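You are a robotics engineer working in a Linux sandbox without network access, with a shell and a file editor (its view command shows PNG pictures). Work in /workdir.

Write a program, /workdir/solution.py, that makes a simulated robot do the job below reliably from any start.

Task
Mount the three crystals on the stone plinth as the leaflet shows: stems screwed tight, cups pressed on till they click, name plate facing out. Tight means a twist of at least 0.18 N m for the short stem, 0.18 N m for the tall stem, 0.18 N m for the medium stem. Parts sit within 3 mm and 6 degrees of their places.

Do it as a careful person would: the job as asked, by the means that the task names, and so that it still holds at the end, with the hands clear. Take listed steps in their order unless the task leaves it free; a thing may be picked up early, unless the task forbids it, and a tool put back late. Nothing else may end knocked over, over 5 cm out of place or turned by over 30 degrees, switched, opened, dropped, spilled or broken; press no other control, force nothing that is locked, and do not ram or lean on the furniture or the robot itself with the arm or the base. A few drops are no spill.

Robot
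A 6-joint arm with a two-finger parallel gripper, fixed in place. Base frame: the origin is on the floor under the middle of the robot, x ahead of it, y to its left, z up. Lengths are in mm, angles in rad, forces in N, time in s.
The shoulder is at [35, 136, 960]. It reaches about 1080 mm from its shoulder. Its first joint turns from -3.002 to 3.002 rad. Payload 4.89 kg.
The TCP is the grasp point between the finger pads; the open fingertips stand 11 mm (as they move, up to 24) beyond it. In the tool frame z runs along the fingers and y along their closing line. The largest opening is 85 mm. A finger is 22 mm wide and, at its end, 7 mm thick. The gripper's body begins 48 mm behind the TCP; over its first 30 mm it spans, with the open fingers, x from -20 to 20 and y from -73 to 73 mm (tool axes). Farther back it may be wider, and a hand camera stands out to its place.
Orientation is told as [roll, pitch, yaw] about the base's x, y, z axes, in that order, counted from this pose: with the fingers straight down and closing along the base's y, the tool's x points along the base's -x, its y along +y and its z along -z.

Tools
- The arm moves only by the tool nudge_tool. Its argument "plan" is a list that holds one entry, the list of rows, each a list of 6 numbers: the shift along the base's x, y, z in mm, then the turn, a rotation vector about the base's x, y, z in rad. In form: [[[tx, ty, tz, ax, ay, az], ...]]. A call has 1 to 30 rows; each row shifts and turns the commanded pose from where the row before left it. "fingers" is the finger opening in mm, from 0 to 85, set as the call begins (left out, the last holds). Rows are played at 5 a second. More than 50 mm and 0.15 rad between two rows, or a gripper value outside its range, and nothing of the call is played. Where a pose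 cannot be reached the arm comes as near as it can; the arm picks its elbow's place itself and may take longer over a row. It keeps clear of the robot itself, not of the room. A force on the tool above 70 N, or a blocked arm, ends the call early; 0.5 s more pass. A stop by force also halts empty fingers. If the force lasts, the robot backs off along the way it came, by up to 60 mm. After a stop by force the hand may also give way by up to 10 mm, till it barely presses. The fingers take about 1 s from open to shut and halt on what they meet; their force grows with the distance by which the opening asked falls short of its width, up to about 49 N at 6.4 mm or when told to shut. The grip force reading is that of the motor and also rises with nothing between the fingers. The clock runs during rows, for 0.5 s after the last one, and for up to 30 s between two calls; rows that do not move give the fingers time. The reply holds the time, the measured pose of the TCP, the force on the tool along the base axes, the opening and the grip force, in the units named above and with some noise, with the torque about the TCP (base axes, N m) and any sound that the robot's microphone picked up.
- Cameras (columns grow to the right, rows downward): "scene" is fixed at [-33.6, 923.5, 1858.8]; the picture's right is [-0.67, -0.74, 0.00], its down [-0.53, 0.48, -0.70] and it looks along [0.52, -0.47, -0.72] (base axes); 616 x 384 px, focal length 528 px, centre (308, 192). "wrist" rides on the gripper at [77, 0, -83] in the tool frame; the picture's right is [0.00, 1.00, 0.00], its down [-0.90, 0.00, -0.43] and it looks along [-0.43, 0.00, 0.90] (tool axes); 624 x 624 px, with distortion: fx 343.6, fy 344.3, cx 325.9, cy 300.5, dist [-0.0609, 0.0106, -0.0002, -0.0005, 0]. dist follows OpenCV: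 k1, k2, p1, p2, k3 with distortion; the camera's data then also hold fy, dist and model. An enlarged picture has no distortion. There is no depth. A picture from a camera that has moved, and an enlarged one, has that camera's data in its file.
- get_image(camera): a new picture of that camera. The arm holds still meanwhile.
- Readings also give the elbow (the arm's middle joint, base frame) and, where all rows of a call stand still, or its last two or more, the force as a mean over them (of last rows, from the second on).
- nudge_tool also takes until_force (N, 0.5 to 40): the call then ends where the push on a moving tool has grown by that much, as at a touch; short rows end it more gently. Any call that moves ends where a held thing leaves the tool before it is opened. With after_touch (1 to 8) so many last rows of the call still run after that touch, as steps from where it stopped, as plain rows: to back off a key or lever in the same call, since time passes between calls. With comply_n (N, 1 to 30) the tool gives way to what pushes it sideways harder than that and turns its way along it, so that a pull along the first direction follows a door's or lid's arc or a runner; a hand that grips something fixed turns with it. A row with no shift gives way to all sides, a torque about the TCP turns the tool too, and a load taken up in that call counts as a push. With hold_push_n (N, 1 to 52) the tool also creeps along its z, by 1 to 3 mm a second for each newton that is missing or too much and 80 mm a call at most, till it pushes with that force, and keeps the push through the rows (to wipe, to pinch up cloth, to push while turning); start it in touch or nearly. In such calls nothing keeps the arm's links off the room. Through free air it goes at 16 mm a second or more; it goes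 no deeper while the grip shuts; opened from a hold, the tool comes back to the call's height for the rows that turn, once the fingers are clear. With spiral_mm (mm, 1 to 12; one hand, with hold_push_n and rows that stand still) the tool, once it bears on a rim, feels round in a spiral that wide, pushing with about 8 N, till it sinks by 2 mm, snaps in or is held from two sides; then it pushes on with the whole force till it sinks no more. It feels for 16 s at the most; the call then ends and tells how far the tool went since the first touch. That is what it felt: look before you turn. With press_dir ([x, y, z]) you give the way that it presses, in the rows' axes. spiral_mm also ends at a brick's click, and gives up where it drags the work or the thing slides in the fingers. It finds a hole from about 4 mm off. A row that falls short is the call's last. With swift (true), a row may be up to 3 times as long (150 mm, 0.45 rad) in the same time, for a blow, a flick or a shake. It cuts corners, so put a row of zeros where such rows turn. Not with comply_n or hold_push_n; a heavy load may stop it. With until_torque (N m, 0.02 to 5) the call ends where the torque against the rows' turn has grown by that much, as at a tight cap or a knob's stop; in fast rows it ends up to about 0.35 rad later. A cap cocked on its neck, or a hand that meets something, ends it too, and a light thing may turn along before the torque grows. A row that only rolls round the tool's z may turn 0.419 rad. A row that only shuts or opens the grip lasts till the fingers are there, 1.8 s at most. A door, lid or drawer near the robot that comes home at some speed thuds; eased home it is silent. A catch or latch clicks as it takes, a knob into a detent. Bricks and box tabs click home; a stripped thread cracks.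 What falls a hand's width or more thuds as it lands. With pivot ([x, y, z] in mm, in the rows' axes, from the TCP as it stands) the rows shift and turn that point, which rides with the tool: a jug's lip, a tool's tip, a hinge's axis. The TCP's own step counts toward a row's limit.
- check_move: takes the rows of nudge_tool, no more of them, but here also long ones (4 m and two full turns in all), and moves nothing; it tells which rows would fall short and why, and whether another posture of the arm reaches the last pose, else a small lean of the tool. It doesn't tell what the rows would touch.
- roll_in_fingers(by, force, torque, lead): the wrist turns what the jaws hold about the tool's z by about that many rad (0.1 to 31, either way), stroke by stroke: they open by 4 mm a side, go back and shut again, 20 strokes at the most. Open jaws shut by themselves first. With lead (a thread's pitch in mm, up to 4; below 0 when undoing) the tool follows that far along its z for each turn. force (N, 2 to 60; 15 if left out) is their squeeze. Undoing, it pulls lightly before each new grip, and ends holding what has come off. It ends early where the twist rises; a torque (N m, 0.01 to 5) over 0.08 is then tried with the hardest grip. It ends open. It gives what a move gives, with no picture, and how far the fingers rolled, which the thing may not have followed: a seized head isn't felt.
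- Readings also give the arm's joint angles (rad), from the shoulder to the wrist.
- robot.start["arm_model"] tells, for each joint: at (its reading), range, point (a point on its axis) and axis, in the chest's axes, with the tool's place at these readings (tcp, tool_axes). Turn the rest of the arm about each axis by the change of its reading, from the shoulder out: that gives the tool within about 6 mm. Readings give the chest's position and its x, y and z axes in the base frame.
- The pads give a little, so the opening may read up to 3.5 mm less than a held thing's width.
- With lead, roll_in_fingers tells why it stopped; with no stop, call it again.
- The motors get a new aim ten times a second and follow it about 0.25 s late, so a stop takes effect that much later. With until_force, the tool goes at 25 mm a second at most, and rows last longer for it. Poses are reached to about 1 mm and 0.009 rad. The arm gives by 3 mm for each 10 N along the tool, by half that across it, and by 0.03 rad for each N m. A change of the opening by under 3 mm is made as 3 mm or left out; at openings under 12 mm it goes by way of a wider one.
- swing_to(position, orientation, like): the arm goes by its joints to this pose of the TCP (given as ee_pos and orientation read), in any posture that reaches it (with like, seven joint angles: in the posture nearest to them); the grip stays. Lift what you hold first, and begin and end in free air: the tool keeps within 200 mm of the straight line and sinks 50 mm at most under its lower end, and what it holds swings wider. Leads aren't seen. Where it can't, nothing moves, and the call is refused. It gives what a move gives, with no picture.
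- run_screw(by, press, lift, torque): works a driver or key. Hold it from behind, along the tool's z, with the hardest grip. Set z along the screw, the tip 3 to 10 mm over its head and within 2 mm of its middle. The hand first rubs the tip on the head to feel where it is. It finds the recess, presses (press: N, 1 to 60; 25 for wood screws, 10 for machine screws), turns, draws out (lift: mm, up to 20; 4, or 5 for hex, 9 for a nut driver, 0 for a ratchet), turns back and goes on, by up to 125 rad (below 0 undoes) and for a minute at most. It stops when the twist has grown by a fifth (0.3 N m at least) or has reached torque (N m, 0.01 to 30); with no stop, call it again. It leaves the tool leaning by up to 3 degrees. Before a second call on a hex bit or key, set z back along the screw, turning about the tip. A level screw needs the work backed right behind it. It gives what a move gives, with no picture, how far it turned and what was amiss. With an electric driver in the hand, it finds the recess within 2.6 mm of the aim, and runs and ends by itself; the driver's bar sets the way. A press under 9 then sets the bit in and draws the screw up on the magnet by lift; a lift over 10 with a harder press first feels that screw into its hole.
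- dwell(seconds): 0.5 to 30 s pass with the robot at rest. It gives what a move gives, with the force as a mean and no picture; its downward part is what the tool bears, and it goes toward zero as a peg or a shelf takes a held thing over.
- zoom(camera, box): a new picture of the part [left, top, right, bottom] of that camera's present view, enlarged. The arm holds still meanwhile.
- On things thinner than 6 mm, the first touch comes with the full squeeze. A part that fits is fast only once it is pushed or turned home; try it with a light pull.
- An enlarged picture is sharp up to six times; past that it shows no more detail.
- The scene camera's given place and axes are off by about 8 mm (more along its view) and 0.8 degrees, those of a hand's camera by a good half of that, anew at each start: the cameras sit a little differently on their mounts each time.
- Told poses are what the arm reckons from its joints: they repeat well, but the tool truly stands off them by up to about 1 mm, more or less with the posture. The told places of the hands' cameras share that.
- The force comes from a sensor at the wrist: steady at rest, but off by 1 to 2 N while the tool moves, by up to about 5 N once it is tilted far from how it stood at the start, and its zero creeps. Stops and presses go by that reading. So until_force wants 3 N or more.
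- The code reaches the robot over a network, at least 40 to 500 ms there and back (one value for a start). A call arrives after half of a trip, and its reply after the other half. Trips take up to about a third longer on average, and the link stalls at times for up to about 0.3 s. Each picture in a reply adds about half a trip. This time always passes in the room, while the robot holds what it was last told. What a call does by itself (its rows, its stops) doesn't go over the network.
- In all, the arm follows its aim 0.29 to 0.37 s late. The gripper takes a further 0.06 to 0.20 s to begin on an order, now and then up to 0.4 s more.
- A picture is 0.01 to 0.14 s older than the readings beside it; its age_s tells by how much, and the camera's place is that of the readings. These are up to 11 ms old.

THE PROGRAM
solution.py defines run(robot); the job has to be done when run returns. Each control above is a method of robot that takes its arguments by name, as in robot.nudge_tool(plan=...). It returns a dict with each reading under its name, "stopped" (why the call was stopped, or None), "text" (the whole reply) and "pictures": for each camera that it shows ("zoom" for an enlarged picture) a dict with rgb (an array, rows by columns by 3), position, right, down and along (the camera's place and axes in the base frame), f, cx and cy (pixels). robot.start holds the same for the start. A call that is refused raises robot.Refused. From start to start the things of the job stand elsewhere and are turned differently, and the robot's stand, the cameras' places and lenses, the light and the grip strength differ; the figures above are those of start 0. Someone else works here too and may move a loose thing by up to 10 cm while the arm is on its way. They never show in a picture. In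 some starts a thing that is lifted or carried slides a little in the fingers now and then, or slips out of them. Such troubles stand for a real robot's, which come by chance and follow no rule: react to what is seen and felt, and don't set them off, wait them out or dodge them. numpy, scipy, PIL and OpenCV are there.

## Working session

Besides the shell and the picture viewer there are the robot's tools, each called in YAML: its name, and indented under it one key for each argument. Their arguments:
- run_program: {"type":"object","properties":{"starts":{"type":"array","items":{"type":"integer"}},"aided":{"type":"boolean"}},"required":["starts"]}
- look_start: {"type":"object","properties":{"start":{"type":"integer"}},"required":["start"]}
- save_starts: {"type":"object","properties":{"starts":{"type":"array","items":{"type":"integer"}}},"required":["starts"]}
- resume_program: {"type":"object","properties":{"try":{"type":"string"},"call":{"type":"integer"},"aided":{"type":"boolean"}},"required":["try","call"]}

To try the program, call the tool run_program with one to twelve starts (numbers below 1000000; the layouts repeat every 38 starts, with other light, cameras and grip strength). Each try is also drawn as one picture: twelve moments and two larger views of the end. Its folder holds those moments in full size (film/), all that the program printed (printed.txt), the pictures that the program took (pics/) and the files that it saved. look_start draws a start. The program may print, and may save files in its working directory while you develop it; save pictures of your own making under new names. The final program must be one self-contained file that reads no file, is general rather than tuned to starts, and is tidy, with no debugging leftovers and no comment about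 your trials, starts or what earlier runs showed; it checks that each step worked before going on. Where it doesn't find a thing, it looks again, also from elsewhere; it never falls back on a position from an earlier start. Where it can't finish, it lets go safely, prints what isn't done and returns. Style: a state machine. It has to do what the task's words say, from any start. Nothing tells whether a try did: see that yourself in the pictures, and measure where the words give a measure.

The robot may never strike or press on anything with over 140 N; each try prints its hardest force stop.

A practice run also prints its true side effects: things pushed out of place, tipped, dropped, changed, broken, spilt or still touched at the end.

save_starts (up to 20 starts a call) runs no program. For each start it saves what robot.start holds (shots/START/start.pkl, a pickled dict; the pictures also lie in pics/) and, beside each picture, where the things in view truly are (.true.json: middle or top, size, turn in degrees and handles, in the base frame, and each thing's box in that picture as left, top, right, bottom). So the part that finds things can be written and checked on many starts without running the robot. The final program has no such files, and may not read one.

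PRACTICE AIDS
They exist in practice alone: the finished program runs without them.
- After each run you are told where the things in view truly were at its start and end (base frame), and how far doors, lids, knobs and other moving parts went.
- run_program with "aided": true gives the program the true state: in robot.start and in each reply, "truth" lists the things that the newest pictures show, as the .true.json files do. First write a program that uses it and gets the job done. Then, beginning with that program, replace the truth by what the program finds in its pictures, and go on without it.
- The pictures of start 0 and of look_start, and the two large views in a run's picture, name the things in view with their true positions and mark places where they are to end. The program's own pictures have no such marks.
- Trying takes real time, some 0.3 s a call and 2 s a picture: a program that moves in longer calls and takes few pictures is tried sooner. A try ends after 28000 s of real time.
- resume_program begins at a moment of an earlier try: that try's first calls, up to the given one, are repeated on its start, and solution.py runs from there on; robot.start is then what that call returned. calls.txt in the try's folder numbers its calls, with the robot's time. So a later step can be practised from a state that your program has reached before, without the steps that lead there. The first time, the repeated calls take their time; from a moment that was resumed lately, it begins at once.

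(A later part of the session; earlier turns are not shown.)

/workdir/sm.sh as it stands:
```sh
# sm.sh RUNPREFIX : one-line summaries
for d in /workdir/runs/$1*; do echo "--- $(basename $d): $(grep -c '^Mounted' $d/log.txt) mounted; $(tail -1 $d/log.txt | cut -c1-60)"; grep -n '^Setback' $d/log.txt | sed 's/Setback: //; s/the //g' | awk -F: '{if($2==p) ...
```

```bash
cd /workdir && cp -r src dev/src_052 && ./sm.sh 052 12; cat src/h_fitter.py
```

```text
--- 052_start108: 11 mounted; The crystal stand is complete.
--- 052_start109: 11 mounted; The crystal stand is complete.
853:rose quartz ball slid in fingers.
911:amethyst point left fingers.
--- 052_start110: 11 mounted; The crystal stand is complete.
--- 052_start111: 11 mounted; The crystal stand is complete.
--- 052_start112: 11 mounted; The crystal stand is complete.
88:tall stem is no longer where it was.
517:medium stem left fingers.
--- 052_start113: 11 mounted; The crystal stand is complete.
--- 052_start114: 11 mounted; The crystal stand is complete.
97:step plate left fingers.
416:tall stem left fingers. x2
--- 052_start115: 11 mounted; The crystal stand is complete.
100:step plate left fingers.
183:step plate had to be pushed clear.
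847:deep cup slid in fingers.
1198:name plate is not where it was.
--- 052_start116: 11 mounted; The crystal stand is complete.
175:short stem is no longer where it was.
510:medium stem left fingers.
830:wide cup is not where it was.
--- 052_start99: 11 mounted; The crystal stand is complete.
770:fingers did not close on wide cup.
782:wide cup is not where it was.
# ---------------------------------------------------------------- handling the parts

# How far above its seat a part first meets what takes it, and below which it has found its way in.
ENTRY = {"step plate": 15.0, "name plate": 10.0, "rose quartz ball": 8.0, "amethyst point": 18.0, "selenite tower": 7.0}
ENTRY |= dict.fromkeys(STEMS, 10.0) | dict.fromkeys(CUPS, PIN_LENGTH)
INSIDE = {"step plate": 4.5, "name plate": 6.5, "rose quartz ball": 4.0, "amethyst point": 4.5, "selenite tower": 3.5}
INSIDE |= dict.fromkeys(STEMS, 7.5) | dict.fromkeys(CUPS, 3.5)
LEAD, STROKE = 1.25, 2.1  # the studs' pitch, and how far the hand turns a stem in one go
DRAG = 11.0  # the push with which the fingertips take a plate along
FIRM = 50.0  # more than any push fit needs
TIGHT = 0.32  # N m: the 0.18 asked for, with a margin for the sensor's noise


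def clicked(heard):
    return "snap" in heard or "click" in heard


def centred(name, in_hand):
    """A thing's pose in the tool frame once the fingers have squared it and pushed it to their middle."""
    pinch = in_hand.local(15 * Z)
    if name in WAISTS and abs(in_hand.axis[1]) > 0.7:
        about, swing = in_hand.at(SHAPES[name].middle), turn_onto(in_hand.axis, in_hand.axis * Y)
    elif name in WAISTS:
        about, swing = in_hand.at(pinch * Z), turn_onto(in_hand.axis, in_hand.axis * [1, 0, 1])
    else:
        k = np.argmax(np.abs(in_hand.R[1]))
        pinch[k] = SHAPES[name].solids[0, k]
        about, swing = in_hand.at(pinch), turn_onto(in_hand.R[:, k], in_hand.R[:, k] * Y)
    return in_hand.turned(swing, about).shifted(-about * Y)


class Fitter:
    """Takes things, sets them down and fits them."""

    def __init__(self, arm, scene):
        self.arm, self.scene = arm, scene
        self.pictured = None  # the held thing's pose in the tool frame, as the camera shows it
        self.clarity = 0.0  # its likeness when the fingers had just shut

    @property
    def edge_on(self):
        """Whether a plate is held by its faces. The camera sees only its rim then, which does not show a slide."""
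        return self.arm.gap < 6

    def take(self, move):
        """Goes to a thing, sees that it is still there and shuts the fingers on it."""
        arm, name = self.arm, move.name
        shape, pose = SHAPES[name], self.scene.poses[name]
        tool = pose @ move.grip.hand
        ready = tool.shifted(-APPROACH * tool.axis)
        arm.travel(ready, move.opening)
        arm.settle(ready)
        middle = pose.at(shape.middle)
        view = arm.close_up(middle, shape.size + 20)
        view.screens = self.scene.screens(name)
        seen = fit(shape, pose, [view], LEVEL)
        shift = np.linalg.norm(np.cross(seen.at(shape.middle) - middle, unit(middle - view.camera.p)))
        print("LAST LOOK", name, round(shift, 1), round(likeness(shape, seen, [view], least=0.3), 2), dev_err(name, pose))  # DEV
        if shift > 3 or likeness(shape, seen, [view], least=0.3) < POSSIBLE:
            raise Trouble(f"the {name} is no longer where it was")
        arm.straight(tool, stride=5.0, until_force=9.0)
        if (tool.p - arm.tool.p) @ tool.axis > 2.5:
            arm.straight(ready)
            raise Trouble(f"the fingers met something on their way to the {name}")
        if isinstance(shape, Flat) and move.grip.width > 20:
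            self.reach_under(shape, pose, move.grip.width)
        arm.fingers(0)
        arm.fingers(0)
        if not -4.5 < arm.gap - move.grip.width < 3.5 or arm.gap < EMPTY:
            self.let_go(max(move.opening, arm.gap + 4))
            raise Trouble(f"the fingers did not close on the {name}")
        arm.held, arm.in_hand, arm.heard = name, centred(name, arm.tool.inverse() @ pose), ""
        self.clarity, self.pictured = self.picture_hold(arm.in_hand, 10)
        if self.clarity > SURE and apart(shape, self.pictured, arm.in_hand) > 3:
            arm.in_hand = centred(name, self.pictured)

    def reach_under(self, shape, pose, width):
        """Sinks the fingertips past a thin plate's underside, or till they all but touch what it lies on."""
        arm, centre, halves = self.arm, shape.solids[0, :3], shape.solids[0, 3:6]
        normal = pose.R[:, halves.argmin()] * np.sign(pose.R[2, halves.argmin()])
        corners = arm.tool.at([(x, 0, fingertip(width)) for x in (-11, 11)])
        short = np.min((corners - pose.at(centre)) @ normal) + halves.min()
        if short > 0:
            loose, growth = arm.force, fingertip(width) - fingertip(arm.gap)
            arm.straight(arm.aim.shifted(-(short + growth + 2.5) * normal), stride=0.8, until_force=3.0)
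            for _ in range(4):
                arm.play([], rest=2)
                push = (arm.force - loose) @ normal
                print("UNDER", round(short, 1), round(push, 1), arm.tool.p.round(1))  # DEV
                if push < 2:
                    break
                arm.play([arm.aim.shifted(0.3 * push * normal)])
            arm.play([arm.aim.shifted(0.6 * growth * abs(normal @ arm.tool.axis) * normal)])

    def picture_hold(self, guess, reach):
        """Likeness and pose in the tool frame of the held thing, which may have slid up to reach from the guess."""
        arm = self.arm
        if self.edge_on:
            return 0.0, guess
        shape, pose = SHAPES[arm.held], arm.tool @ guess
        views = [arm.close_up(pose.at(shape.middle), shape.size + reach + 5)]
        views[0].screens = self.scene.screens(arm.held)
        pinch, closing = arm.tool.at(15 * Z), arm.tool.R[:, 1]
        down = unit(closing[2] * closing - Z)
        swivel = 0.0 if isinstance(shape, Ball) else min(0.2, 8 / shape.size)

        def fitted(start, give, spreads):
            seen = fit(shape, start, views, give * np.array([3, 1, 5, 0, swivel, 0]), spreads, arm.tool.R)
            return likeness(shape, seen, views, 0.5, 0.3), seen

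        stayed = fitted(pose, 0.12, (1.2, 0.8, 0.5, 0.3))
        swings = np.unique(swivel * np.arange(-reach // 5, reach // 5 + 1))
        slid = max((fitted(pose.turned(turn(swing * closing), pinch).shifted(drop * down), 1.0, (2.5, 1.5, 0.9, 0.5, 0.3))
                    for drop in range(-5, reach + 1, 5) for swing in swings),
                   key=lambda entry: entry[0] - 0.004 * apart(shape, entry[1], pose))
        score, seen = stayed if stayed[0] > 0.75 * slid[0] else slid
        print("HOLD", arm.held, "stay", round(stayed[0], 2), round(apart(shape, stayed[1], pose), 1), "slid", round(slid[0], 2), round(apart(shape, slid[1], pose), 1), "held:", dev_err(arm.held, arm.tool @ arm.in_hand), "seen:", dev_err(arm.held, seen))  # DEV
        return score, arm.tool.inverse() @ seen

    def check_hold(self):
        """Follows the held thing if it has slid in the fingers; tells how far that was, or inf if it is not made out."""
        arm = self.arm
        score, seen = self.picture_hold(self.pictured, 10)
        if score < 0.7 * self.clarity or apart(SHAPES[arm.held], seen, self.pictured) > 3:
            score, seen = self.picture_hold(self.pictured, 35)
        if score < min(0.5 * self.clarity, POSSIBLE):
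            return np.inf
        slid = apart(SHAPES[arm.held], seen, self.pictured)
        if slid > 1.2:
            arm.in_hand = centred(arm.held, seen @ self.pictured.inverse() @ arm.in_hand)
            self.pictured = seen
        return slid

    def lift(self):
        arm = self.arm
        rest = arm.aim
        if arm.straight(rest.shifted(24 * Z), stride=5.0, until_force=16.0):
            arm.straight(rest)
            name = arm.held
            self.let_go(arm.gap + 6)
            raise Trouble(f"the {name} is held down")

    def let_go(self, opening):
        """Opens the fingers and draws them off what they held."""
        arm = self.arm
        if arm.held:
            self.scene.place(arm.held, arm.tool @ arm.in_hand)
        arm.held = None
        arm.fingers(opening)
        arm.straight(arm.aim.shifted(-APPROACH * arm.aim.axis), stride=9.0)

    def shove(self, name, tool, shift, on_top):
        """With the shut fingertips, pushes a thing gently along or drags a plate by its top."""
        arm, over, way = self.arm, tool.shifted(APPROACH * Z), unit(shift)
        arm.travel(over, 0)
        arm.settle(over)
        if arm.straight(tool.shifted(-6 * on_top * Z), stride=2.0, until_force=4.0) and not on_top:
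            arm.straight(arm.aim.shifted(1.2 * Z))
        if arm.aim.p[2] > tool.p[2] + 5:
            self.scene.mark(arm.tool.at(fingertip(0) * Z))
            raise Trouble(f"the fingers met something beside the {name}")
        if on_top:
            arm.play([], 3, hold_push_n=DRAG, press_dir=[0, 0, -1])
            arm.straight(arm.aim.shifted(shift), stride=2.5, hold_push_n=DRAG, press_dir=[0, 0, -1])
        else:
            arm.straight(arm.aim.shifted(shift), stride=2.5, until_force=35.0 if name == "plinth" else 12.0)
            arm.straight(arm.aim.shifted(-RUN_UP * way))
        self.scene.place(name, self.scene.poses[name].shifted(max((arm.tool.p - tool.p) @ way, 0) * way))
        arm.straight(arm.aim.shifted(25 * Z), stride=5.0)

    def hover(self, goal, height):
        """Brings the held thing exactly above the goal, from nearby."""
        arm = self.arm
        over = (goal @ arm.in_hand.inverse()).shifted(height * Z)
        arm.straight(over, stride=5.0, swing=0.05, rest=1)
        arm.settle(over, arm.in_hand.p)

    def above(self, goal):
        return (self.arm.tool @ self.arm.in_hand).p[2] - goal.p[2]

    def lower(self, goal, force=4.0):
        """Lowers the held thing till it bears on something; tells how far above the goal that is."""
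        arm = self.arm
        arm.straight(arm.aim.shifted(-(self.above(goal) + 6) * Z), stride=1.5, until_force=force)
        print("LOWERED", arm.held, round(self.above(goal), 1))  # DEV
        return self.above(goal)

    def feel_in(self):
        """Feels round for the way in and pushes the held thing down it. Tells whether it sank or is held by the sides."""
        return "two sides" in (self.arm.play([], 10, hold_push_n=8.0, spiral_mm=3.5, press_dir=[0, 0, -1]) or "")

    def slot_in(self, goal):
        """Lowers an end of the held name plate into its holder; where it lands on the rim, tries to either side."""
        for aside in (0, 1.2, -1.2, 2.4, -2.4, 3.6, -3.6):
            there = goal.shifted(aside * goal.R[:, 1])
            self.hover(there, ENTRY["name plate"] + 4)
            if self.lower(there, 6.0) < 4:
                return
        raise Trouble("the name plate did not go in")

    def insert(self, goal):
        """Lowers the held part onto or into what takes it."""
        name = self.arm.held
        self.hover(goal, ENTRY[name] + 5)
        left = self.lower(goal, 4.0 if name in WAISTS else 6.0)
        if left < -3.5:
            raise Trouble(f"nothing took the {name}")
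        if left > INSIDE[name] and name != "rose quartz ball":
            caught = self.feel_in() and self.edge_on  # then it may be deeper than it seems, after a slide
            print("FELT", name, round(self.above(goal), 1))  # DEV
            if self.above(goal) > INSIDE[name] and not caught:
                raise Trouble(f"the {name} did not go in")

    def straighten(self):
        """Moves the name plate, held plumb, to the middle of its slot and lets go. Tells whether it got there."""
        arm, seat = self.arm, self.scene.seats("name plate")[0]
        off = seat.local((arm.tool @ arm.in_hand).p)[0]
        stopped = arm.straight(arm.aim.shifted(-0.6 * off * seat.R[:, 0]), stride=1.0, until_force=8.0)
        self.let_go(arm.gap + RELEASE)
        return not stopped

    def push_home(self):
        """Pushes down in small steps, and eases off again. Tells whether it clicked or stood a firm push."""
        arm = self.arm
        top, loose, home = arm.tool.p[2], arm.force[2], clicked(arm.heard)
        while not home and top - arm.tool.p[2] < 5 and top - arm.aim.p[2] < 40:
            arm.play([arm.aim.shifted(-1.5 * Z)], rest=2)
            home = clicked(arm.heard) or arm.force[2] - loose > FIRM
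            print("PUSH", round(top - arm.tool.p[2], 1), round(arm.force[2] - loose, 1), arm.heard)  # DEV
        arm.play([arm.aim.shifted((arm.tool.p - arm.aim.p) * Z)])
        return home

    def press(self):
        """Presses the held cup onto its pin and lets go. Tells whether it clicked before it slid in the grip."""
        arm, name = self.arm, self.arm.held
        home = self.push_home() and clicked(arm.heard)
        self.let_go(arm.gap + 16)
        cup = self.scene.poses[name]
        self.scene.place(name, Pose(self.scene.seats(name)[0].p, turn_onto(cup.axis, Z) @ cup.R))
        return home

    def press_with_tips(self, move):
        """Presses a cup that sits on its pin with the fingertips. Tells whether it went home."""
        arm, tool = self.arm, move.goal @ move.grip.hand
        over = tool.shifted(2 * HOVER * Z)
        arm.travel(over, move.opening)
        arm.settle(over)
        arm.heard = ""
        arm.straight(arm.aim.shifted(-(2 * HOVER + 5) * Z), stride=2.0, until_force=5.0)
        print("TIPS", (arm.tool.p - tool.p).round(1))  # DEV
        home = -2.5 < arm.tool.p[2] - tool.p[2] < 8 and self.push_home()
        arm.straight(over, stride=9.0)
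        return home

    def free_swing(self, centre, sense):
        """How far the hand can turn one way round the stem that it holds."""
        arm = self.arm
        obstacles = self.scene.obstacles((arm.held,))
        for angle in np.arange(0.1, STROKE + 0.35, 0.1):
            pose = arm.aim.turned(turn(sense * angle * Z), centre)
            if min(arm.room(obstacles, pose.shifted(-sunk * Z), arm.gap + RELEASE, spare=0.4) for sunk in (0, 5)) < 0:
                break
        return angle - 0.1

    def twist(self, centre):
        """The torque on the hand about an upright axis, in N m."""
        arm = self.arm
        return (arm.moment + np.cross(arm.tool.p - centre, arm.force) / 1000)[2]

    def tighten(self, centre, slack):
        """With the hardest grip, turns on in small steps. Tells whether the twist rose to tight."""
        arm = self.arm
        arm.fingers(0)
        for _ in range(14):
            arm.play([arm.aim.turned(turn(-0.015 * Z), centre)], rest=2)
            if self.twist(centre) - slack >= TIGHT:
                print("TIGHT", round(self.twist(centre) - slack, 2))  # DEV
                return True
        return False

    def screw(self):
        """Turns the held stem down its stud, stroke by stroke, and lets go. Tells whether it came tight."""
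        arm = self.arm
        name, home, width, stem = arm.held, arm.aim, arm.gap, arm.tool @ arm.in_hand
        ahead = self.free_swing(stem.p, -1) - 0.2
        behind = min(self.free_swing(stem.p, 1), STROKE - ahead)
        if ahead + behind < 0.3:
            raise Trouble(f"there is no room to turn the {name}")
        seat = self.scene.seats(name)[0]
        travel = np.clip(self.above(seat), 0, 5)
        self.scene.place(name, seat)
        arm.held = None
        first, turned, drift, slack, tight = 0.0, 0.0, np.zeros(3), self.twist(stem.p), False

        def at(angle, total):
            return home.turned(turn(-angle * Z), stem.p).shifted(drift - min(LEAD * total / (2 * np.pi), travel) * Z)

        while turned <= 50 and not tight:
            loose = arm.force
            arm.fingers(width - 2)
            closing = arm.tool.R[:, 1] * [1, 1, 0]
            drift += 0.1 * np.clip((arm.force - loose) @ closing, -8, 8) * closing
            angles = np.linspace(first, ahead, int(abs(ahead - first) / 0.075) + 2)[1:]
            stopped = arm.play([at(a, turned + a - first) for a in angles], until_torque=0.09)
            last = -turn_vector(arm.tool.R @ home.R.T)[2]
            turned += max(last - first, 0.2)
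            tight = bool(stopped or self.twist(stem.p) - slack > 0.12) and self.tighten(stem.p + drift, slack)
            arm.fingers(width + RELEASE)
            first, last = 0.0 if tight or turned > 50 else -behind, -turn_vector(arm.aim.R @ home.R.T)[2]
            arm.play([at(a, turned) for a in np.linspace(last, first, int(abs(last - first) / 0.28) + 2)[1:]], 2, swift=True)
            slack = self.twist(stem.p)
        print("SCREWED", name, tight, round(turned, 1), round(ahead, 1), round(behind, 1), drift.round(1))  # DEV
        self.let_go(width + RELEASE)
        return tight
```

```bash
cd /workdir && sed -n 1192,1235p runs/052_start115/log.txt | grep -v "^ *[0-9]* *nudge\|^  " | cut -c1-150 | head -40; echo; sed -n 755,800p runs/052_start99/log.txt | cut -c1-150 | head -40
```

```text
#797 pic201 look_round<inspect<locate
#798 t1602 travel<look_round<inspect 11 | [720.4,-277.5,948.0] [-0.238,0.492,1.056] F[0.0,0.2,0.7] M[0.04,0.05,-0.01] g85.1/0 
#799 pic202 look_round<inspect<locate
#800 t1605 travel<look_round<inspect 12 | [597.6,-317.9,942.3] [-0.740,-0.168,0.915] F[-0.7,-0.1,0.5] M[0.06,0.05,0.04] g85.1/0 
#801 pic203 look_round<inspect<locate
INSPECT name plate 0.27 [ 1.3 -0.  -3.9] err[1.6,-0.3,-4.3] tilt 0/0 yaw+0.2
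Setback: the name plate is not where it was.
== recover name plate (call 801, cpu 173, real 1905)
== search name plate (call 801, cpu 173, real 1905)
#802 t1610 travel<look_round<search 14 | [560.9,-406.5,995.5] [0.323,-0.536,-0.668] F[0.2,0.3,0.4] M[-0.01,0.09,-0.03] g85.1/0 
#803 pic204 look_round<search<search
#804 t1613 travel<look_round<search 13 | [696.9,-255.2,986.9] [-0.595,-0.169,-0.056] F[0.5,-0.6,0.7] M[0.16,0.13,-0.03] g85.1/0 
#805 pic205 look_round<search<search
#806 t1616 travel<look_round<search 10 | [749.8,-440.3,1028.4] [0.052,0.115,-0.330] F[1.0,-1.0,1.2] M[0.14,0.13,0.01] g85.1/0 
#807 pic206 look_round<search<search
#808 t1619 travel<fly_over<search 12 | [358.3,-557.3,1092.1] [0.005,0.052,-1.239] F[0.7,-0.4,0.9] M[0.05,0.10,0.01] g85.1/0 
#809 pic207 fly_over<search<search
#810 pic208 fly_over<search<search
#811 t1623 travel<fly_over<search 7 | [487.8,-431.0,1091.8] [-0.007,0.047,-1.242] F[0.6,-0.7,1.0] M[0.08,0.07,0.00] g85.1/0 
#812 pic209 fly_over<search<search
#813 pic210 fly_over<search<search
#814 t1625 travel<fly_over<search 7 | [615.8,-303.3,1091.8] [-0.019,0.040,-1.208] F[1.2,-0.8,0.6] M[0.11,0.18,-0.01] g85.1/0 
#815 pic211 fly_over<search<search
#816 pic212 fly_over<search<search
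#817 t1628 travel<fly_over<search 7 | [743.5,-174.8,1091.5] [-0.030,0.037,-1.168] F[1.0,-0.8,1.3] M[0.12,0.13,0.01] g85.1/0 
#818 pic213 fly_over<search<search
#819 pic214 fly_over<search<search
#820 t1630 travel<fly_over<search 6 | [817.9,-35.3,1091.5] [0.080,-0.061,-1.126] F[0.7,-0.8,1.2] M[0.12,0.12,0.01] g85.1/0 
#821 pic215 fly_over<search<search
#822 pic216 fly_over<search<search
#823 t1632 travel<fly_over<search 6 | [911.4,-156.5,1084.1] [0.178,-0.176,-1.112] F[0.4,-0.3,1.4] M[0.05,0.12,-0.01] g85.1/0 
#824 pic217 fly_over<search<search
#825 pic218 fly_over<search<search
#826 t1636 travel<fly_over<search 6 | [839.0,-291.2,1092.1] [0.057,-0.082,-1.124] F[0.7,-0.4,0.7] M[0.07,0.13,-0.01] g85.1/0 
#827 pic219 fly_over<search<search
#828 pic220 fly_over<search<search
#829 t1639 travel<fly_over<search 7 | [718.5,-409.6,1092.5] [0.043,-0.093,-1.145] F[0.9,0.1,1.1] M[0.02,0.15,-0.01] g85.1/0 
#830 pic221 fly_over<search<search
#831 pic222 fly_over<search<search
#832 t1642 travel<fly_over<search 7 | [630.2,-571.8,1091.7] [-0.007,0.051,-1.166] F[1.3,-0.6,1.5] M[0.08,0.18,0.01] g85.1/0 

INSPECT wide cup 0.86 [-0.9 -0.  -0.5] err[-0.6,-0.2,0.7] tilt 0/0
== decide wide cup (call 532, cpu 103, real 1567)
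MISFIT wide cup 97.8 -108.5 0.0
MISFIT wide cup 97.8 -108.5 0.0
== grasp wide cup (call 532, cpu 103, real 1567)
MOVE wide cup True w 44 slant 0 open 60 merit 21.0 [780.  -3. 849.] 1.0
#533 t1312 fingers<travel<take 1 fingers=60.0| [637.5,113.6,862.5] [-0.726,-0.061,0.864] F[-0.6,-1.1,-1.2] M[0.06,-0.14,0.11] g60.4/0 
#534 t1315 travel<take<grasp 12 | [686.1,23.8,813.5] [-0.002,-0.003,1.155] F[-0.9,-0.3,-0.1] M[0.04,-0.11,0.00] g60.4/0 
#535 pic119 take<grasp
LAST LOOK wide cup 0.3 0.88 err[-0.6,-0.2,0.7] tilt 0/0
#536 t1319 take<grasp 10 until_force=9.0| [686.0,23.9,768.5] [-0.002,-0.003,1.155] F[-1.6,0.1,-0.2] M[-0.01,-0.22,0.00] g60.4/0 
#537 t1321 fingers<take<grasp 1 fingers=0.0| [686.1,23.8,768.7] [-0.004,-0.003,1.155] F[-1.6,0.0,-0.3] M[-0.01,-0.19,-0.01] g0.0/37 
#538 t1322 fingers<take<grasp 1 fingers=0.0| [686.1,23.8,768.7] [-0.004,-0.003,1.155] F[-1.6,0.0,-0.3] M[0.00,-0.21,-0.01] g0.0/38 
#539 t1324 fingers<let_go<take 1 fingers=60.0| [686.1,23.8,768.7] [-0.004,-0.003,1.155] F[-1.6,0.0,-0.3] M[-0.02,-0.24,0.00] g60.1/0 
#540 t1327 let_go<take<grasp 6 | [686.3,23.7,814.0] [-0.004,-0.003,1.155] F[-1.1,-0.1,-0.3] M[0.02,-0.15,-0.02] g60.1/0 
Setback: the fingers did not close on the wide cup.
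== recover wide cup (call 540, cpu 103, real 1578)
== locate wide cup (call 540, cpu 103, real 1578)
#541 t1329 travel<look_round<inspect 8 | [675.2,-6.8,899.3] [0.016,-0.503,1.159] F[-1.3,-0.1,0.2] M[-0.02,-0.19,-0.09] g60.1/0 
#542 t1331 fingers<travel<look_round 1 fingers=85.0| [675.2,-6.8,899.2] [0.016,-0.501,1.159] F[-1.2,-0.0,0.1] M[-0.03,-0.20,-0.10] g84.8/0 
#543 pic120 look_round<inspect<locate
#544 t1335 travel<look_round<inspect 10 | [717.6,102.8,876.3] [0.290,0.228,1.712] F[-0.6,-0.4,-0.5] M[0.04,-0.04,0.03] g84.8/0 
#545 pic121 look_round<inspect<locate
#546 t1338 travel<look_round<inspect 9 | [617.9,120.1,845.1] [-0.520,0.452,1.534] F[-1.4,-0.5,-1.2] M[0.03,-0.22,0.13] g84.8/0 
#547 pic122 look_round<inspect<locate
RIVALS []
INSPECT wide cup 0.0 [-0.4  0.1  1.2] err[67.9,-12.1,2.0] tilt 0/0
Setback: the wide cup is not where it was.
== recover wide cup (call 547, cpu 103, real 1587)
== search wide cup (call 547, cpu 103, real 1587)
#548 t1343 travel<look_round<search 13 | [546.5,94.3,986.1] [-0.484,-0.482,0.477] F[-1.1,-0.3,-0.9] M[0.02,-0.21,0.05] g84.8/0 
#549 pic123 look_round<search<search
#550 t1346 travel<look_round<search 9 | [737.6,102.7,1018.1] [-0.188,0.213,0.431] F[-1.0,-0.7,-0.4] M[0.11,-0.10,0.03] g84.8/0 
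#551 pic124 look_round<search<search
#552 t1350 travel<look_round<search 11 | [659.6,-107.7,1000.3] [0.512,-0.073,-0.257] F[-0.8,0.4,0.5] M[-0.09,-0.12,-0.07] g84.8/0 
#553 pic125 look_round<search<search
#554 t1354 travel<fly_over<search 11 | [639.7,-443.6,1092.2] [0.023,0.040,-0.383] F[-1.0,0.6,-0.4] M[-0.09,-0.14,-0.01] g84.8/0 
#555 pic126 fly_over<search<search
#556 pic127 fly_over<search<search
#557 t1358 travel<fly_over<search 7 | [641.3,-262.9,1091.5] [0.012,0.045,-0.403] F[-1.1,-0.4,-0.3] M[0.04,-0.17,-0.02] g84.8/0 
```

```bash
cd /workdir && sed -n 1,68p src/a_geometry.py; sed -n 100,171p src/a_geometry.py; cat src/e_arm.py
```

```text
"""Mounts three crystals on a stone plinth, as the leaflet shows.

The hand camera is calibrated on the plinth, and every thing is found by fitting its
known outline to several pictures. Grips and paths are planned against a model of what
was seen. A state machine (class Job) takes the steps of the leaflet in their order.
Lengths are in mm, angles in rad, forces in N.
"""
import collections
import contextlib
import functools
import itertools

import cv2
import numpy as np
from scipy import ndimage
from scipy.spatial.transform import Rotation

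X, Y, Z = np.eye(3)
FINGERS_DOWN = np.diag([-1.0, 1.0, -1.0])


class Trouble(Exception):
    """A step did not work; it may be tried again."""


class Lost(Trouble):
    """A thing is not where it was believed to be; near is where it was last known."""

    def __init__(self, text, near=None):
        super().__init__(text)
        self.near = near


# ---------------------------------------------------------------- geometry

def unit(v):
    return v / (np.linalg.norm(v, axis=-1, keepdims=True) + 1e-12)


def turn(vector):
    """Rotation matrix of a rotation vector."""
    return cv2.Rodrigues(np.asarray(vector, float))[0]


def turn_vector(matrix):
    return Rotation.from_matrix(matrix).as_rotvec()


def angle_between(a, b):
    return float(np.arccos(np.clip(unit(a) @ unit(b), -1, 1)))


def wrapped(angle, period=2 * np.pi):
    return (angle + period / 2) % period - period / 2


def heading(yaw):
    return np.array([np.cos(yaw), np.sin(yaw), 0.0])


def yaw_of(v):
    return float(np.arctan2(v[1], v[0]))


def turn_onto(a, b):
    """The shortest rotation that takes direction a to direction b."""
    return turn(unit(np.cross(a, b)) * angle_between(a, b))

def level_pose(p, yaw):
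    return Pose(p, turn(yaw * Z))


class Kinematics:
    """Closed-form joint angles for the elbow-up posture, with lengths from the arm model."""

    def __init__(self, start):
        model = start["arm_model"]
        used = [0, 1, 3, 4, 5, 6]
        point = np.array(model["point"])[used]
        axis = np.array(model["axis"])[used]
        self.limits = np.array(model["range"])[used]
        self.base = point[0] + start["chest position"]
        self.upper = np.linalg.norm(np.cross(point[2] - point[1], axis[1]))
        self.fore = np.linalg.norm(np.cross(point[3] - point[2], axis[1]))
        self.aside = (point[4] - point[0]) @ axis[1]
        self.wrist = abs((point[5] - point[4]) @ axis[4])
        self.hand = (np.array(model["tcp"]) - point[4]) @ axis[5]

    def joints(self, tool):
        """The six joint angles, or None out of reach."""
        w = tool.p - self.hand * tool.axis - self.base
        radius = np.hypot(w[0], w[1])
        if radius < 1.5 * self.aside:
            return None
        swing = yaw_of(w) - np.arcsin(self.aside / radius)
        m = turn(-swing * Z) @ tool.R @ FINGERS_DOWN
        pitch = np.arctan2(m[0, 2], m[2, 2])
        out = w @ heading(swing) - self.wrist * np.cos(pitch)
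        up = w[2] + self.wrist * np.sin(pitch)
        bend = (out ** 2 + up ** 2 - self.upper ** 2 - self.fore ** 2) / (2 * self.upper * self.fore)
        if abs(bend) > 1:
            return None
        elbow = np.arccos(bend)
        lift = np.arctan2(out, up) - np.arctan2(self.fore * np.sin(elbow), self.upper + self.fore * bend)
        return np.array([swing, lift, elbow, lift + elbow - pitch,
                         np.pi / 2 + np.arcsin(np.clip(m[1, 2], -1, 1)), -np.arctan2(m[1, 0], m[1, 1])])

    def easy_joints(self, tool, spare=1.0):
        """The joint angles if they keep away from limits and singular postures, else None."""
        q = self.joints(tool)
        if q is None or abs(q[4] - np.pi / 2) > 1.4 - 0.15 * spare:
            return None
        margin = spare * np.array([0.1, 0.1, 0.3, 0.15, 0.1, 0.1])
        return q if np.all((q > self.limits[:, 0] + margin) & (q < self.limits[:, 1] - margin)) else None

    @staticmethod
    def wrist_angles(q):
        """The hand's pitch, side lean and spin relative to the arm's plane."""
        return np.array([q[1] + q[2] - q[3], np.pi / 2 - q[4], -q[5]])

    def posed(self, point, wrist, local=(0, 0, 0)):
        """The tool pose with these wrist angles that puts a point of the tool frame at point."""
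        R = turn(wrist[0] * Y) @ turn(wrist[1] * X) @ turn(wrist[2] * Z) @ FINGERS_DOWN
        aside = self.aside + R[1] @ (self.hand * Z + local)
        away = point - self.base
        R = turn((yaw_of(away) - np.arcsin(np.clip(aside / np.hypot(*away[:2]), -1, 1))) * Z) @ R
        return Pose(point - R @ local, R)

    def link_balls(self, q):
        """Balls (x, y, z, radius) that cover the arm from the elbow to the wrist."""
        frame = level_pose(self.base, q[0])
        elbow = self.upper * np.array([np.sin(q[1]), 0, np.cos(q[1])])
        wrist = elbow + self.fore * np.array([np.sin(q[1] + q[2]), 0, np.cos(q[1] + q[2])])
        onward = turn((q[1] + q[2] - q[3]) * Y)[:, 0]
        centres = [wrist + t * (elbow - wrist) for t in np.linspace(-0.1, 1, 9)]
        centres += [elbow - y * Y for y in (75, 150)] + [wrist + y * Y for y in (-20, 45, 90, self.aside)]
        centres += [wrist + self.aside * Y + t * onward for t in (-48, -10, 50)]
        return np.column_stack([frame.at(centres), np.full(len(centres), 48.0)])


# ---------------------------------------------------------------- moving the arm

EMPTY = 0.8  # shut fingers that read less than this hold nothing


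def steps_between(a, b, stride, swing):
    """Poses on the straight way from a to b, without a."""
    shift, spin = b.p - a.p, turn_vector(b.R @ a.R.T)
    n = int(max(np.linalg.norm(shift) / stride, np.linalg.norm(spin) / swing)) + 1
    return [Pose(a.p + shift * k / n, turn(spin * k / n) @ a.R) for k in range(1, n + 1)]


class Arm:
    """The robot's controls, with the commanded pose tracked and paths kept clear of the scene."""

    def __init__(self, robot, scene):
        self.robot, self.scene = robot, scene
        self.kinematics = Kinematics(robot.start)
        self.lens = robot.start["pictures"]["wrist"]
        self.optics = Optics()
        self.held = None
        self.in_hand = None
        self.heard = ""
        self._read(robot.start)
        self.home = self.aim = self.tool

    def _read(self, reply):
        self.tool = Pose(reply["ee_pos"], Rotation.from_euler("xyz", reply["orientation"]).as_matrix() @ FINGERS_DOWN)
        self.gap = float(np.clip(reply["finger_gap"], 0, 85))
        self.force = np.array(reply.get("mean force") or reply["contact_force"])
        self.moment = np.array(reply["moment"])
        self.joints = np.delete(reply["joint angles"], 2)

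    def call(self, control, **arguments):
        try:
            reply = getattr(self.robot, control)(**arguments)
        except self.robot.Refused as refusal:
            self.aim = self.tool
            raise Trouble(f"{control} was refused: {refusal}") from refusal
        self.heard += " ".join(row for row in reply["text"].splitlines() if row.startswith("heard"))
        if "ee_pos" in reply:
            self._read(reply)
            if reply["stopped"] or "hold_push_n" in arguments:
                self.aim = self.tool
            if self.held and ("left the tool" in (reply["stopped"] or "") or self.gap < EMPTY):
                self._slipped()
            if "blocked" in (reply["stopped"] or ""):
                raise Trouble("the arm met something")
        return reply

    def _slipped(self):
        """Shuts the fingers to feel whether a thing that slipped is gone or has only slid."""
        name, self.held = self.held, None
        self.fingers(0, 3)
        if self.gap >= EMPTY:
            self.held = name
            raise Trouble(f"the {name} slid in the fingers")
        del self.scene.poses[name]
        raise Lost(f"the {name} left the fingers", self.tool.p)

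    def play(self, poses, rest=0, **options):
        """Runs through the poses and rests some rows. Tells why it stopped early, or None."""
        poses = list(poses)
        poses += [poses[-1] if poses else self.aim] * rest
        for first in range(0, len(poses), 30):
            rows = []
            for pose in poses[first:first + 30]:
                shift = np.round(pose.p - self.aim.p, 1)  # rows count in steps of 0.1 mm and 0.01 degrees
                spin = np.radians(np.round(np.degrees(turn_vector(pose.R @ self.aim.R.T)), 2))
                rows.append([*shift.tolist(), *spin.tolist()])
                self.aim = Pose(self.aim.p + shift, turn(spin) @ self.aim.R)
            stopped = self.call("nudge_tool", plan=[rows], **options)["stopped"]
            if stopped:
                return stopped
        return None

    def straight(self, goal, stride=20.0, swing=0.1, **options):
        return self.play(steps_between(self.aim, goal, stride, swing), **options)

    def fingers(self, opening, rest=1):
        self.play([], rest, fingers=float(np.clip(opening, 0, 85)))

    def settle(self, goal, point=(0, 0, 20)):
        """In free air, trims the aim until a point of the tool frame is where the goal has it."""
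        for _ in range(3):
            spin = turn_vector(goal.R @ self.tool.R.T)
            spin = 0.7 * spin * (np.linalg.norm(spin) > 0.008)
            shift = goal.at(point) - Pose(self.tool.p, turn(spin) @ self.tool.R).at(point)
            if not spin.any() and np.linalg.norm(shift * [1, 1, 0.5]) < 0.65:
                break
            if np.linalg.norm(shift) > 15:
                raise Trouble("the arm did not get where it was sent")
            self.play([Pose(self.aim.p + 0.7 * shift, turn(spin) @ self.aim.R)], rest=1)
        self.aim = goal

    def wrist(self, pose=None):
        """The wrist's angles at a pose, or as they are now."""
        q = self.kinematics.joints(pose) if pose else self.joints
        if q is None:
            raise Trouble("a pose is out of reach")
        return self.kinematics.wrist_angles(q)

    def load(self):
        """Balls in the tool frame for the held thing, if any."""
        return moved_balls(self.in_hand, skin_balls(SHAPES[self.held])) if self.held else None

    def bodies(self, tool, gap, load=None, spare=1.0):
        """Balls for the fingers, the hand, the arm and a load (tool frame); None if out of easy reach."""
        q = self.kinematics.easy_joints(tool, spare)
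        if q is None:
            return None
        hand = moved_balls(tool, hand_balls(gap))
        fine = hand[:, 3] < 6
        return [hand[fine], hand[~fine], self.kinematics.link_balls(q)] + ([] if load is None else [moved_balls(tool, load)])

    def room(self, obstacles, tool, gap, load=None, spare=1.0, enough=40.0):
        bodies = self.bodies(tool, gap, load, spare)
        return -np.inf if bodies is None else obstacles.gap(*bodies, enough=enough)

    def within_reach(self, point, wrist, spare=0.5):
        """The tool pose at a point, or as much nearer to the robot as it takes."""
        inward = -unit((point - self.kinematics.base) * [1, 1, 0])
        for back in range(0, 300, 8):
            pose = self.kinematics.posed(point + back * inward, wrist)
            if self.kinematics.easy_joints(pose, spare) is not None:
                break
        return pose

    def route(self, goal, gap):
        """The lowest clear way to the goal: up, across and down. If need be it bends toward the arm's home."""
        first, last, load = self.wrist(), self.wrist(goal), self.load()
        stride, swing, margin = (25, 0.1, 12) if self.held else (42, 0.12, 25)
        obstacles = {wanted: self.scene.obstacles((self.held,), leeway=wanted + 2) for wanted in (margin, margin / 3)}

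        def room(pose, wanted=margin / 3):
            return self.room(obstacles[wanted], pose, gap, load, 0.2, wanted)

        def leg(a, b, from_wrist, to_wrist):
            turning = np.linalg.norm(to_wrist - from_wrist) + abs(wrapped(yaw_of(b) - yaw_of(a)))
            n = int(max(np.linalg.norm(b - a) / stride, turning / swing)) + 1
            return [self.within_reach(a + t * (b - a), from_wrist + t * (to_wrist - from_wrist))
                    for t in np.arange(1, n + 1) / n]

        leaving, arriving = (min(room(end) - 1.0, room(end) / 2) for end in (self.aim, goal))
        if arriving < -3:
            raise Trouble("there is no room where the hand should go")
        low, high = sorted((self.aim.p[2], goal.p[2]))
        levels = [*np.arange(low, high, 40), *np.arange(high, high + 330, 15)]
        for bend, level in itertools.product((0, 0.15, 0.4), levels):
            a, b = (np.append((end.p + bend * (self.home.p - end.p))[:2], max(level, end.p[2])) for end in (self.aim, goal))
            up, across, down = leg(self.aim.p, a, first, first), leg(a, b, first, last), leg(b, goal.p, last, last)
            if (all(room(pose, margin) >= margin for pose in [across[-1], up[-1], *across])
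                    and all(room(pose) >= leaving for pose in up) and all(room(pose) >= arriving for pose in down)):
                way = [self.aim]
                for pose in up + across + down[:-1] + [goal]:
                    if np.linalg.norm(pose.at(100 * np.eye(3)) - way[-1].at(100 * np.eye(3))) > 0.05:
                        way += steps_between(way[-1], pose, 49, 0.148)
                return way[1:]
        raise Trouble("there is no clear way")

    def travel(self, goal, opening=None):
        """Goes to the goal through free air. Empty fingers take the opening as soon as there is room for it."""
        change = not self.held and opening is not None and abs(opening - self.gap) > 1
        if change and self.room(self.scene.obstacles(), self.aim, opening, spare=0) > 15:
            self.fingers(opening)
        stopped = self.play(self.route(goal, round(self.gap)), rest=1)
        if stopped or np.linalg.norm(self.tool.p - goal.p) > 12:
            self.aim = self.tool
            raise Trouble(f"the arm was held up on its way ({stopped})")
        if change and abs(opening - self.gap) > 1.5:
            self.fingers(opening)

    def back_off(self):
        """Rises out of any touch, as far as the arm reaches and nothing is above."""
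        obstacles = self.scene.obstacles((self.held,))
        if self.room(obstacles, self.aim, self.gap, self.load(), spare=0) < 12:
            self.straight(self.within_reach(self.aim.p + 25 * Z, self.wrist()), stride=5.0, until_force=20.0)

    def picture(self, box):
        reply = self.call("zoom", camera="wrist", box=[int(v) for v in box])
        return View.of(reply["pictures"]["zoom"], self.optics, self.gap)

    def close_up(self, point, radius):
        """An enlarged picture of what lies within radius of a point."""
        x, y, depth = (self.tool @ CAMERA @ self.optics.offset).local(point)
        size = len(self.lens["rgb"])
        half = np.clip(self.lens["f"] * radius / max(depth, 1), size / 12, size / 2)
        u, v = np.clip(self.lens["f"] * np.array([x, y]) / max(depth, 1) + [self.lens["cx"], self.lens["cy"]],
                       half, size - half)
        return self.picture([u - half, v - half, u + half, v + half])

    def look_past(self, point, radius):
        """A close-up without what the held thing covers."""
        view = self.close_up(point, radius)
        if self.held:
            view.hide(self.tool.at(self.load()[:, :3]), round(0.03 * view.focal))
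        return view

    def viewpoint(self, point, wrist, distance):
        """The tool pose that has the point in the free part of the picture, or None if it is not safe."""
        pose = self.kinematics.posed(point, wrist, CAMERA.p + distance * unit(np.array([-0.15, 0, 1])))
        return pose if self.room(self.scene.obstacles((self.held,)), pose, 85, self.load()) > 28 else None
```

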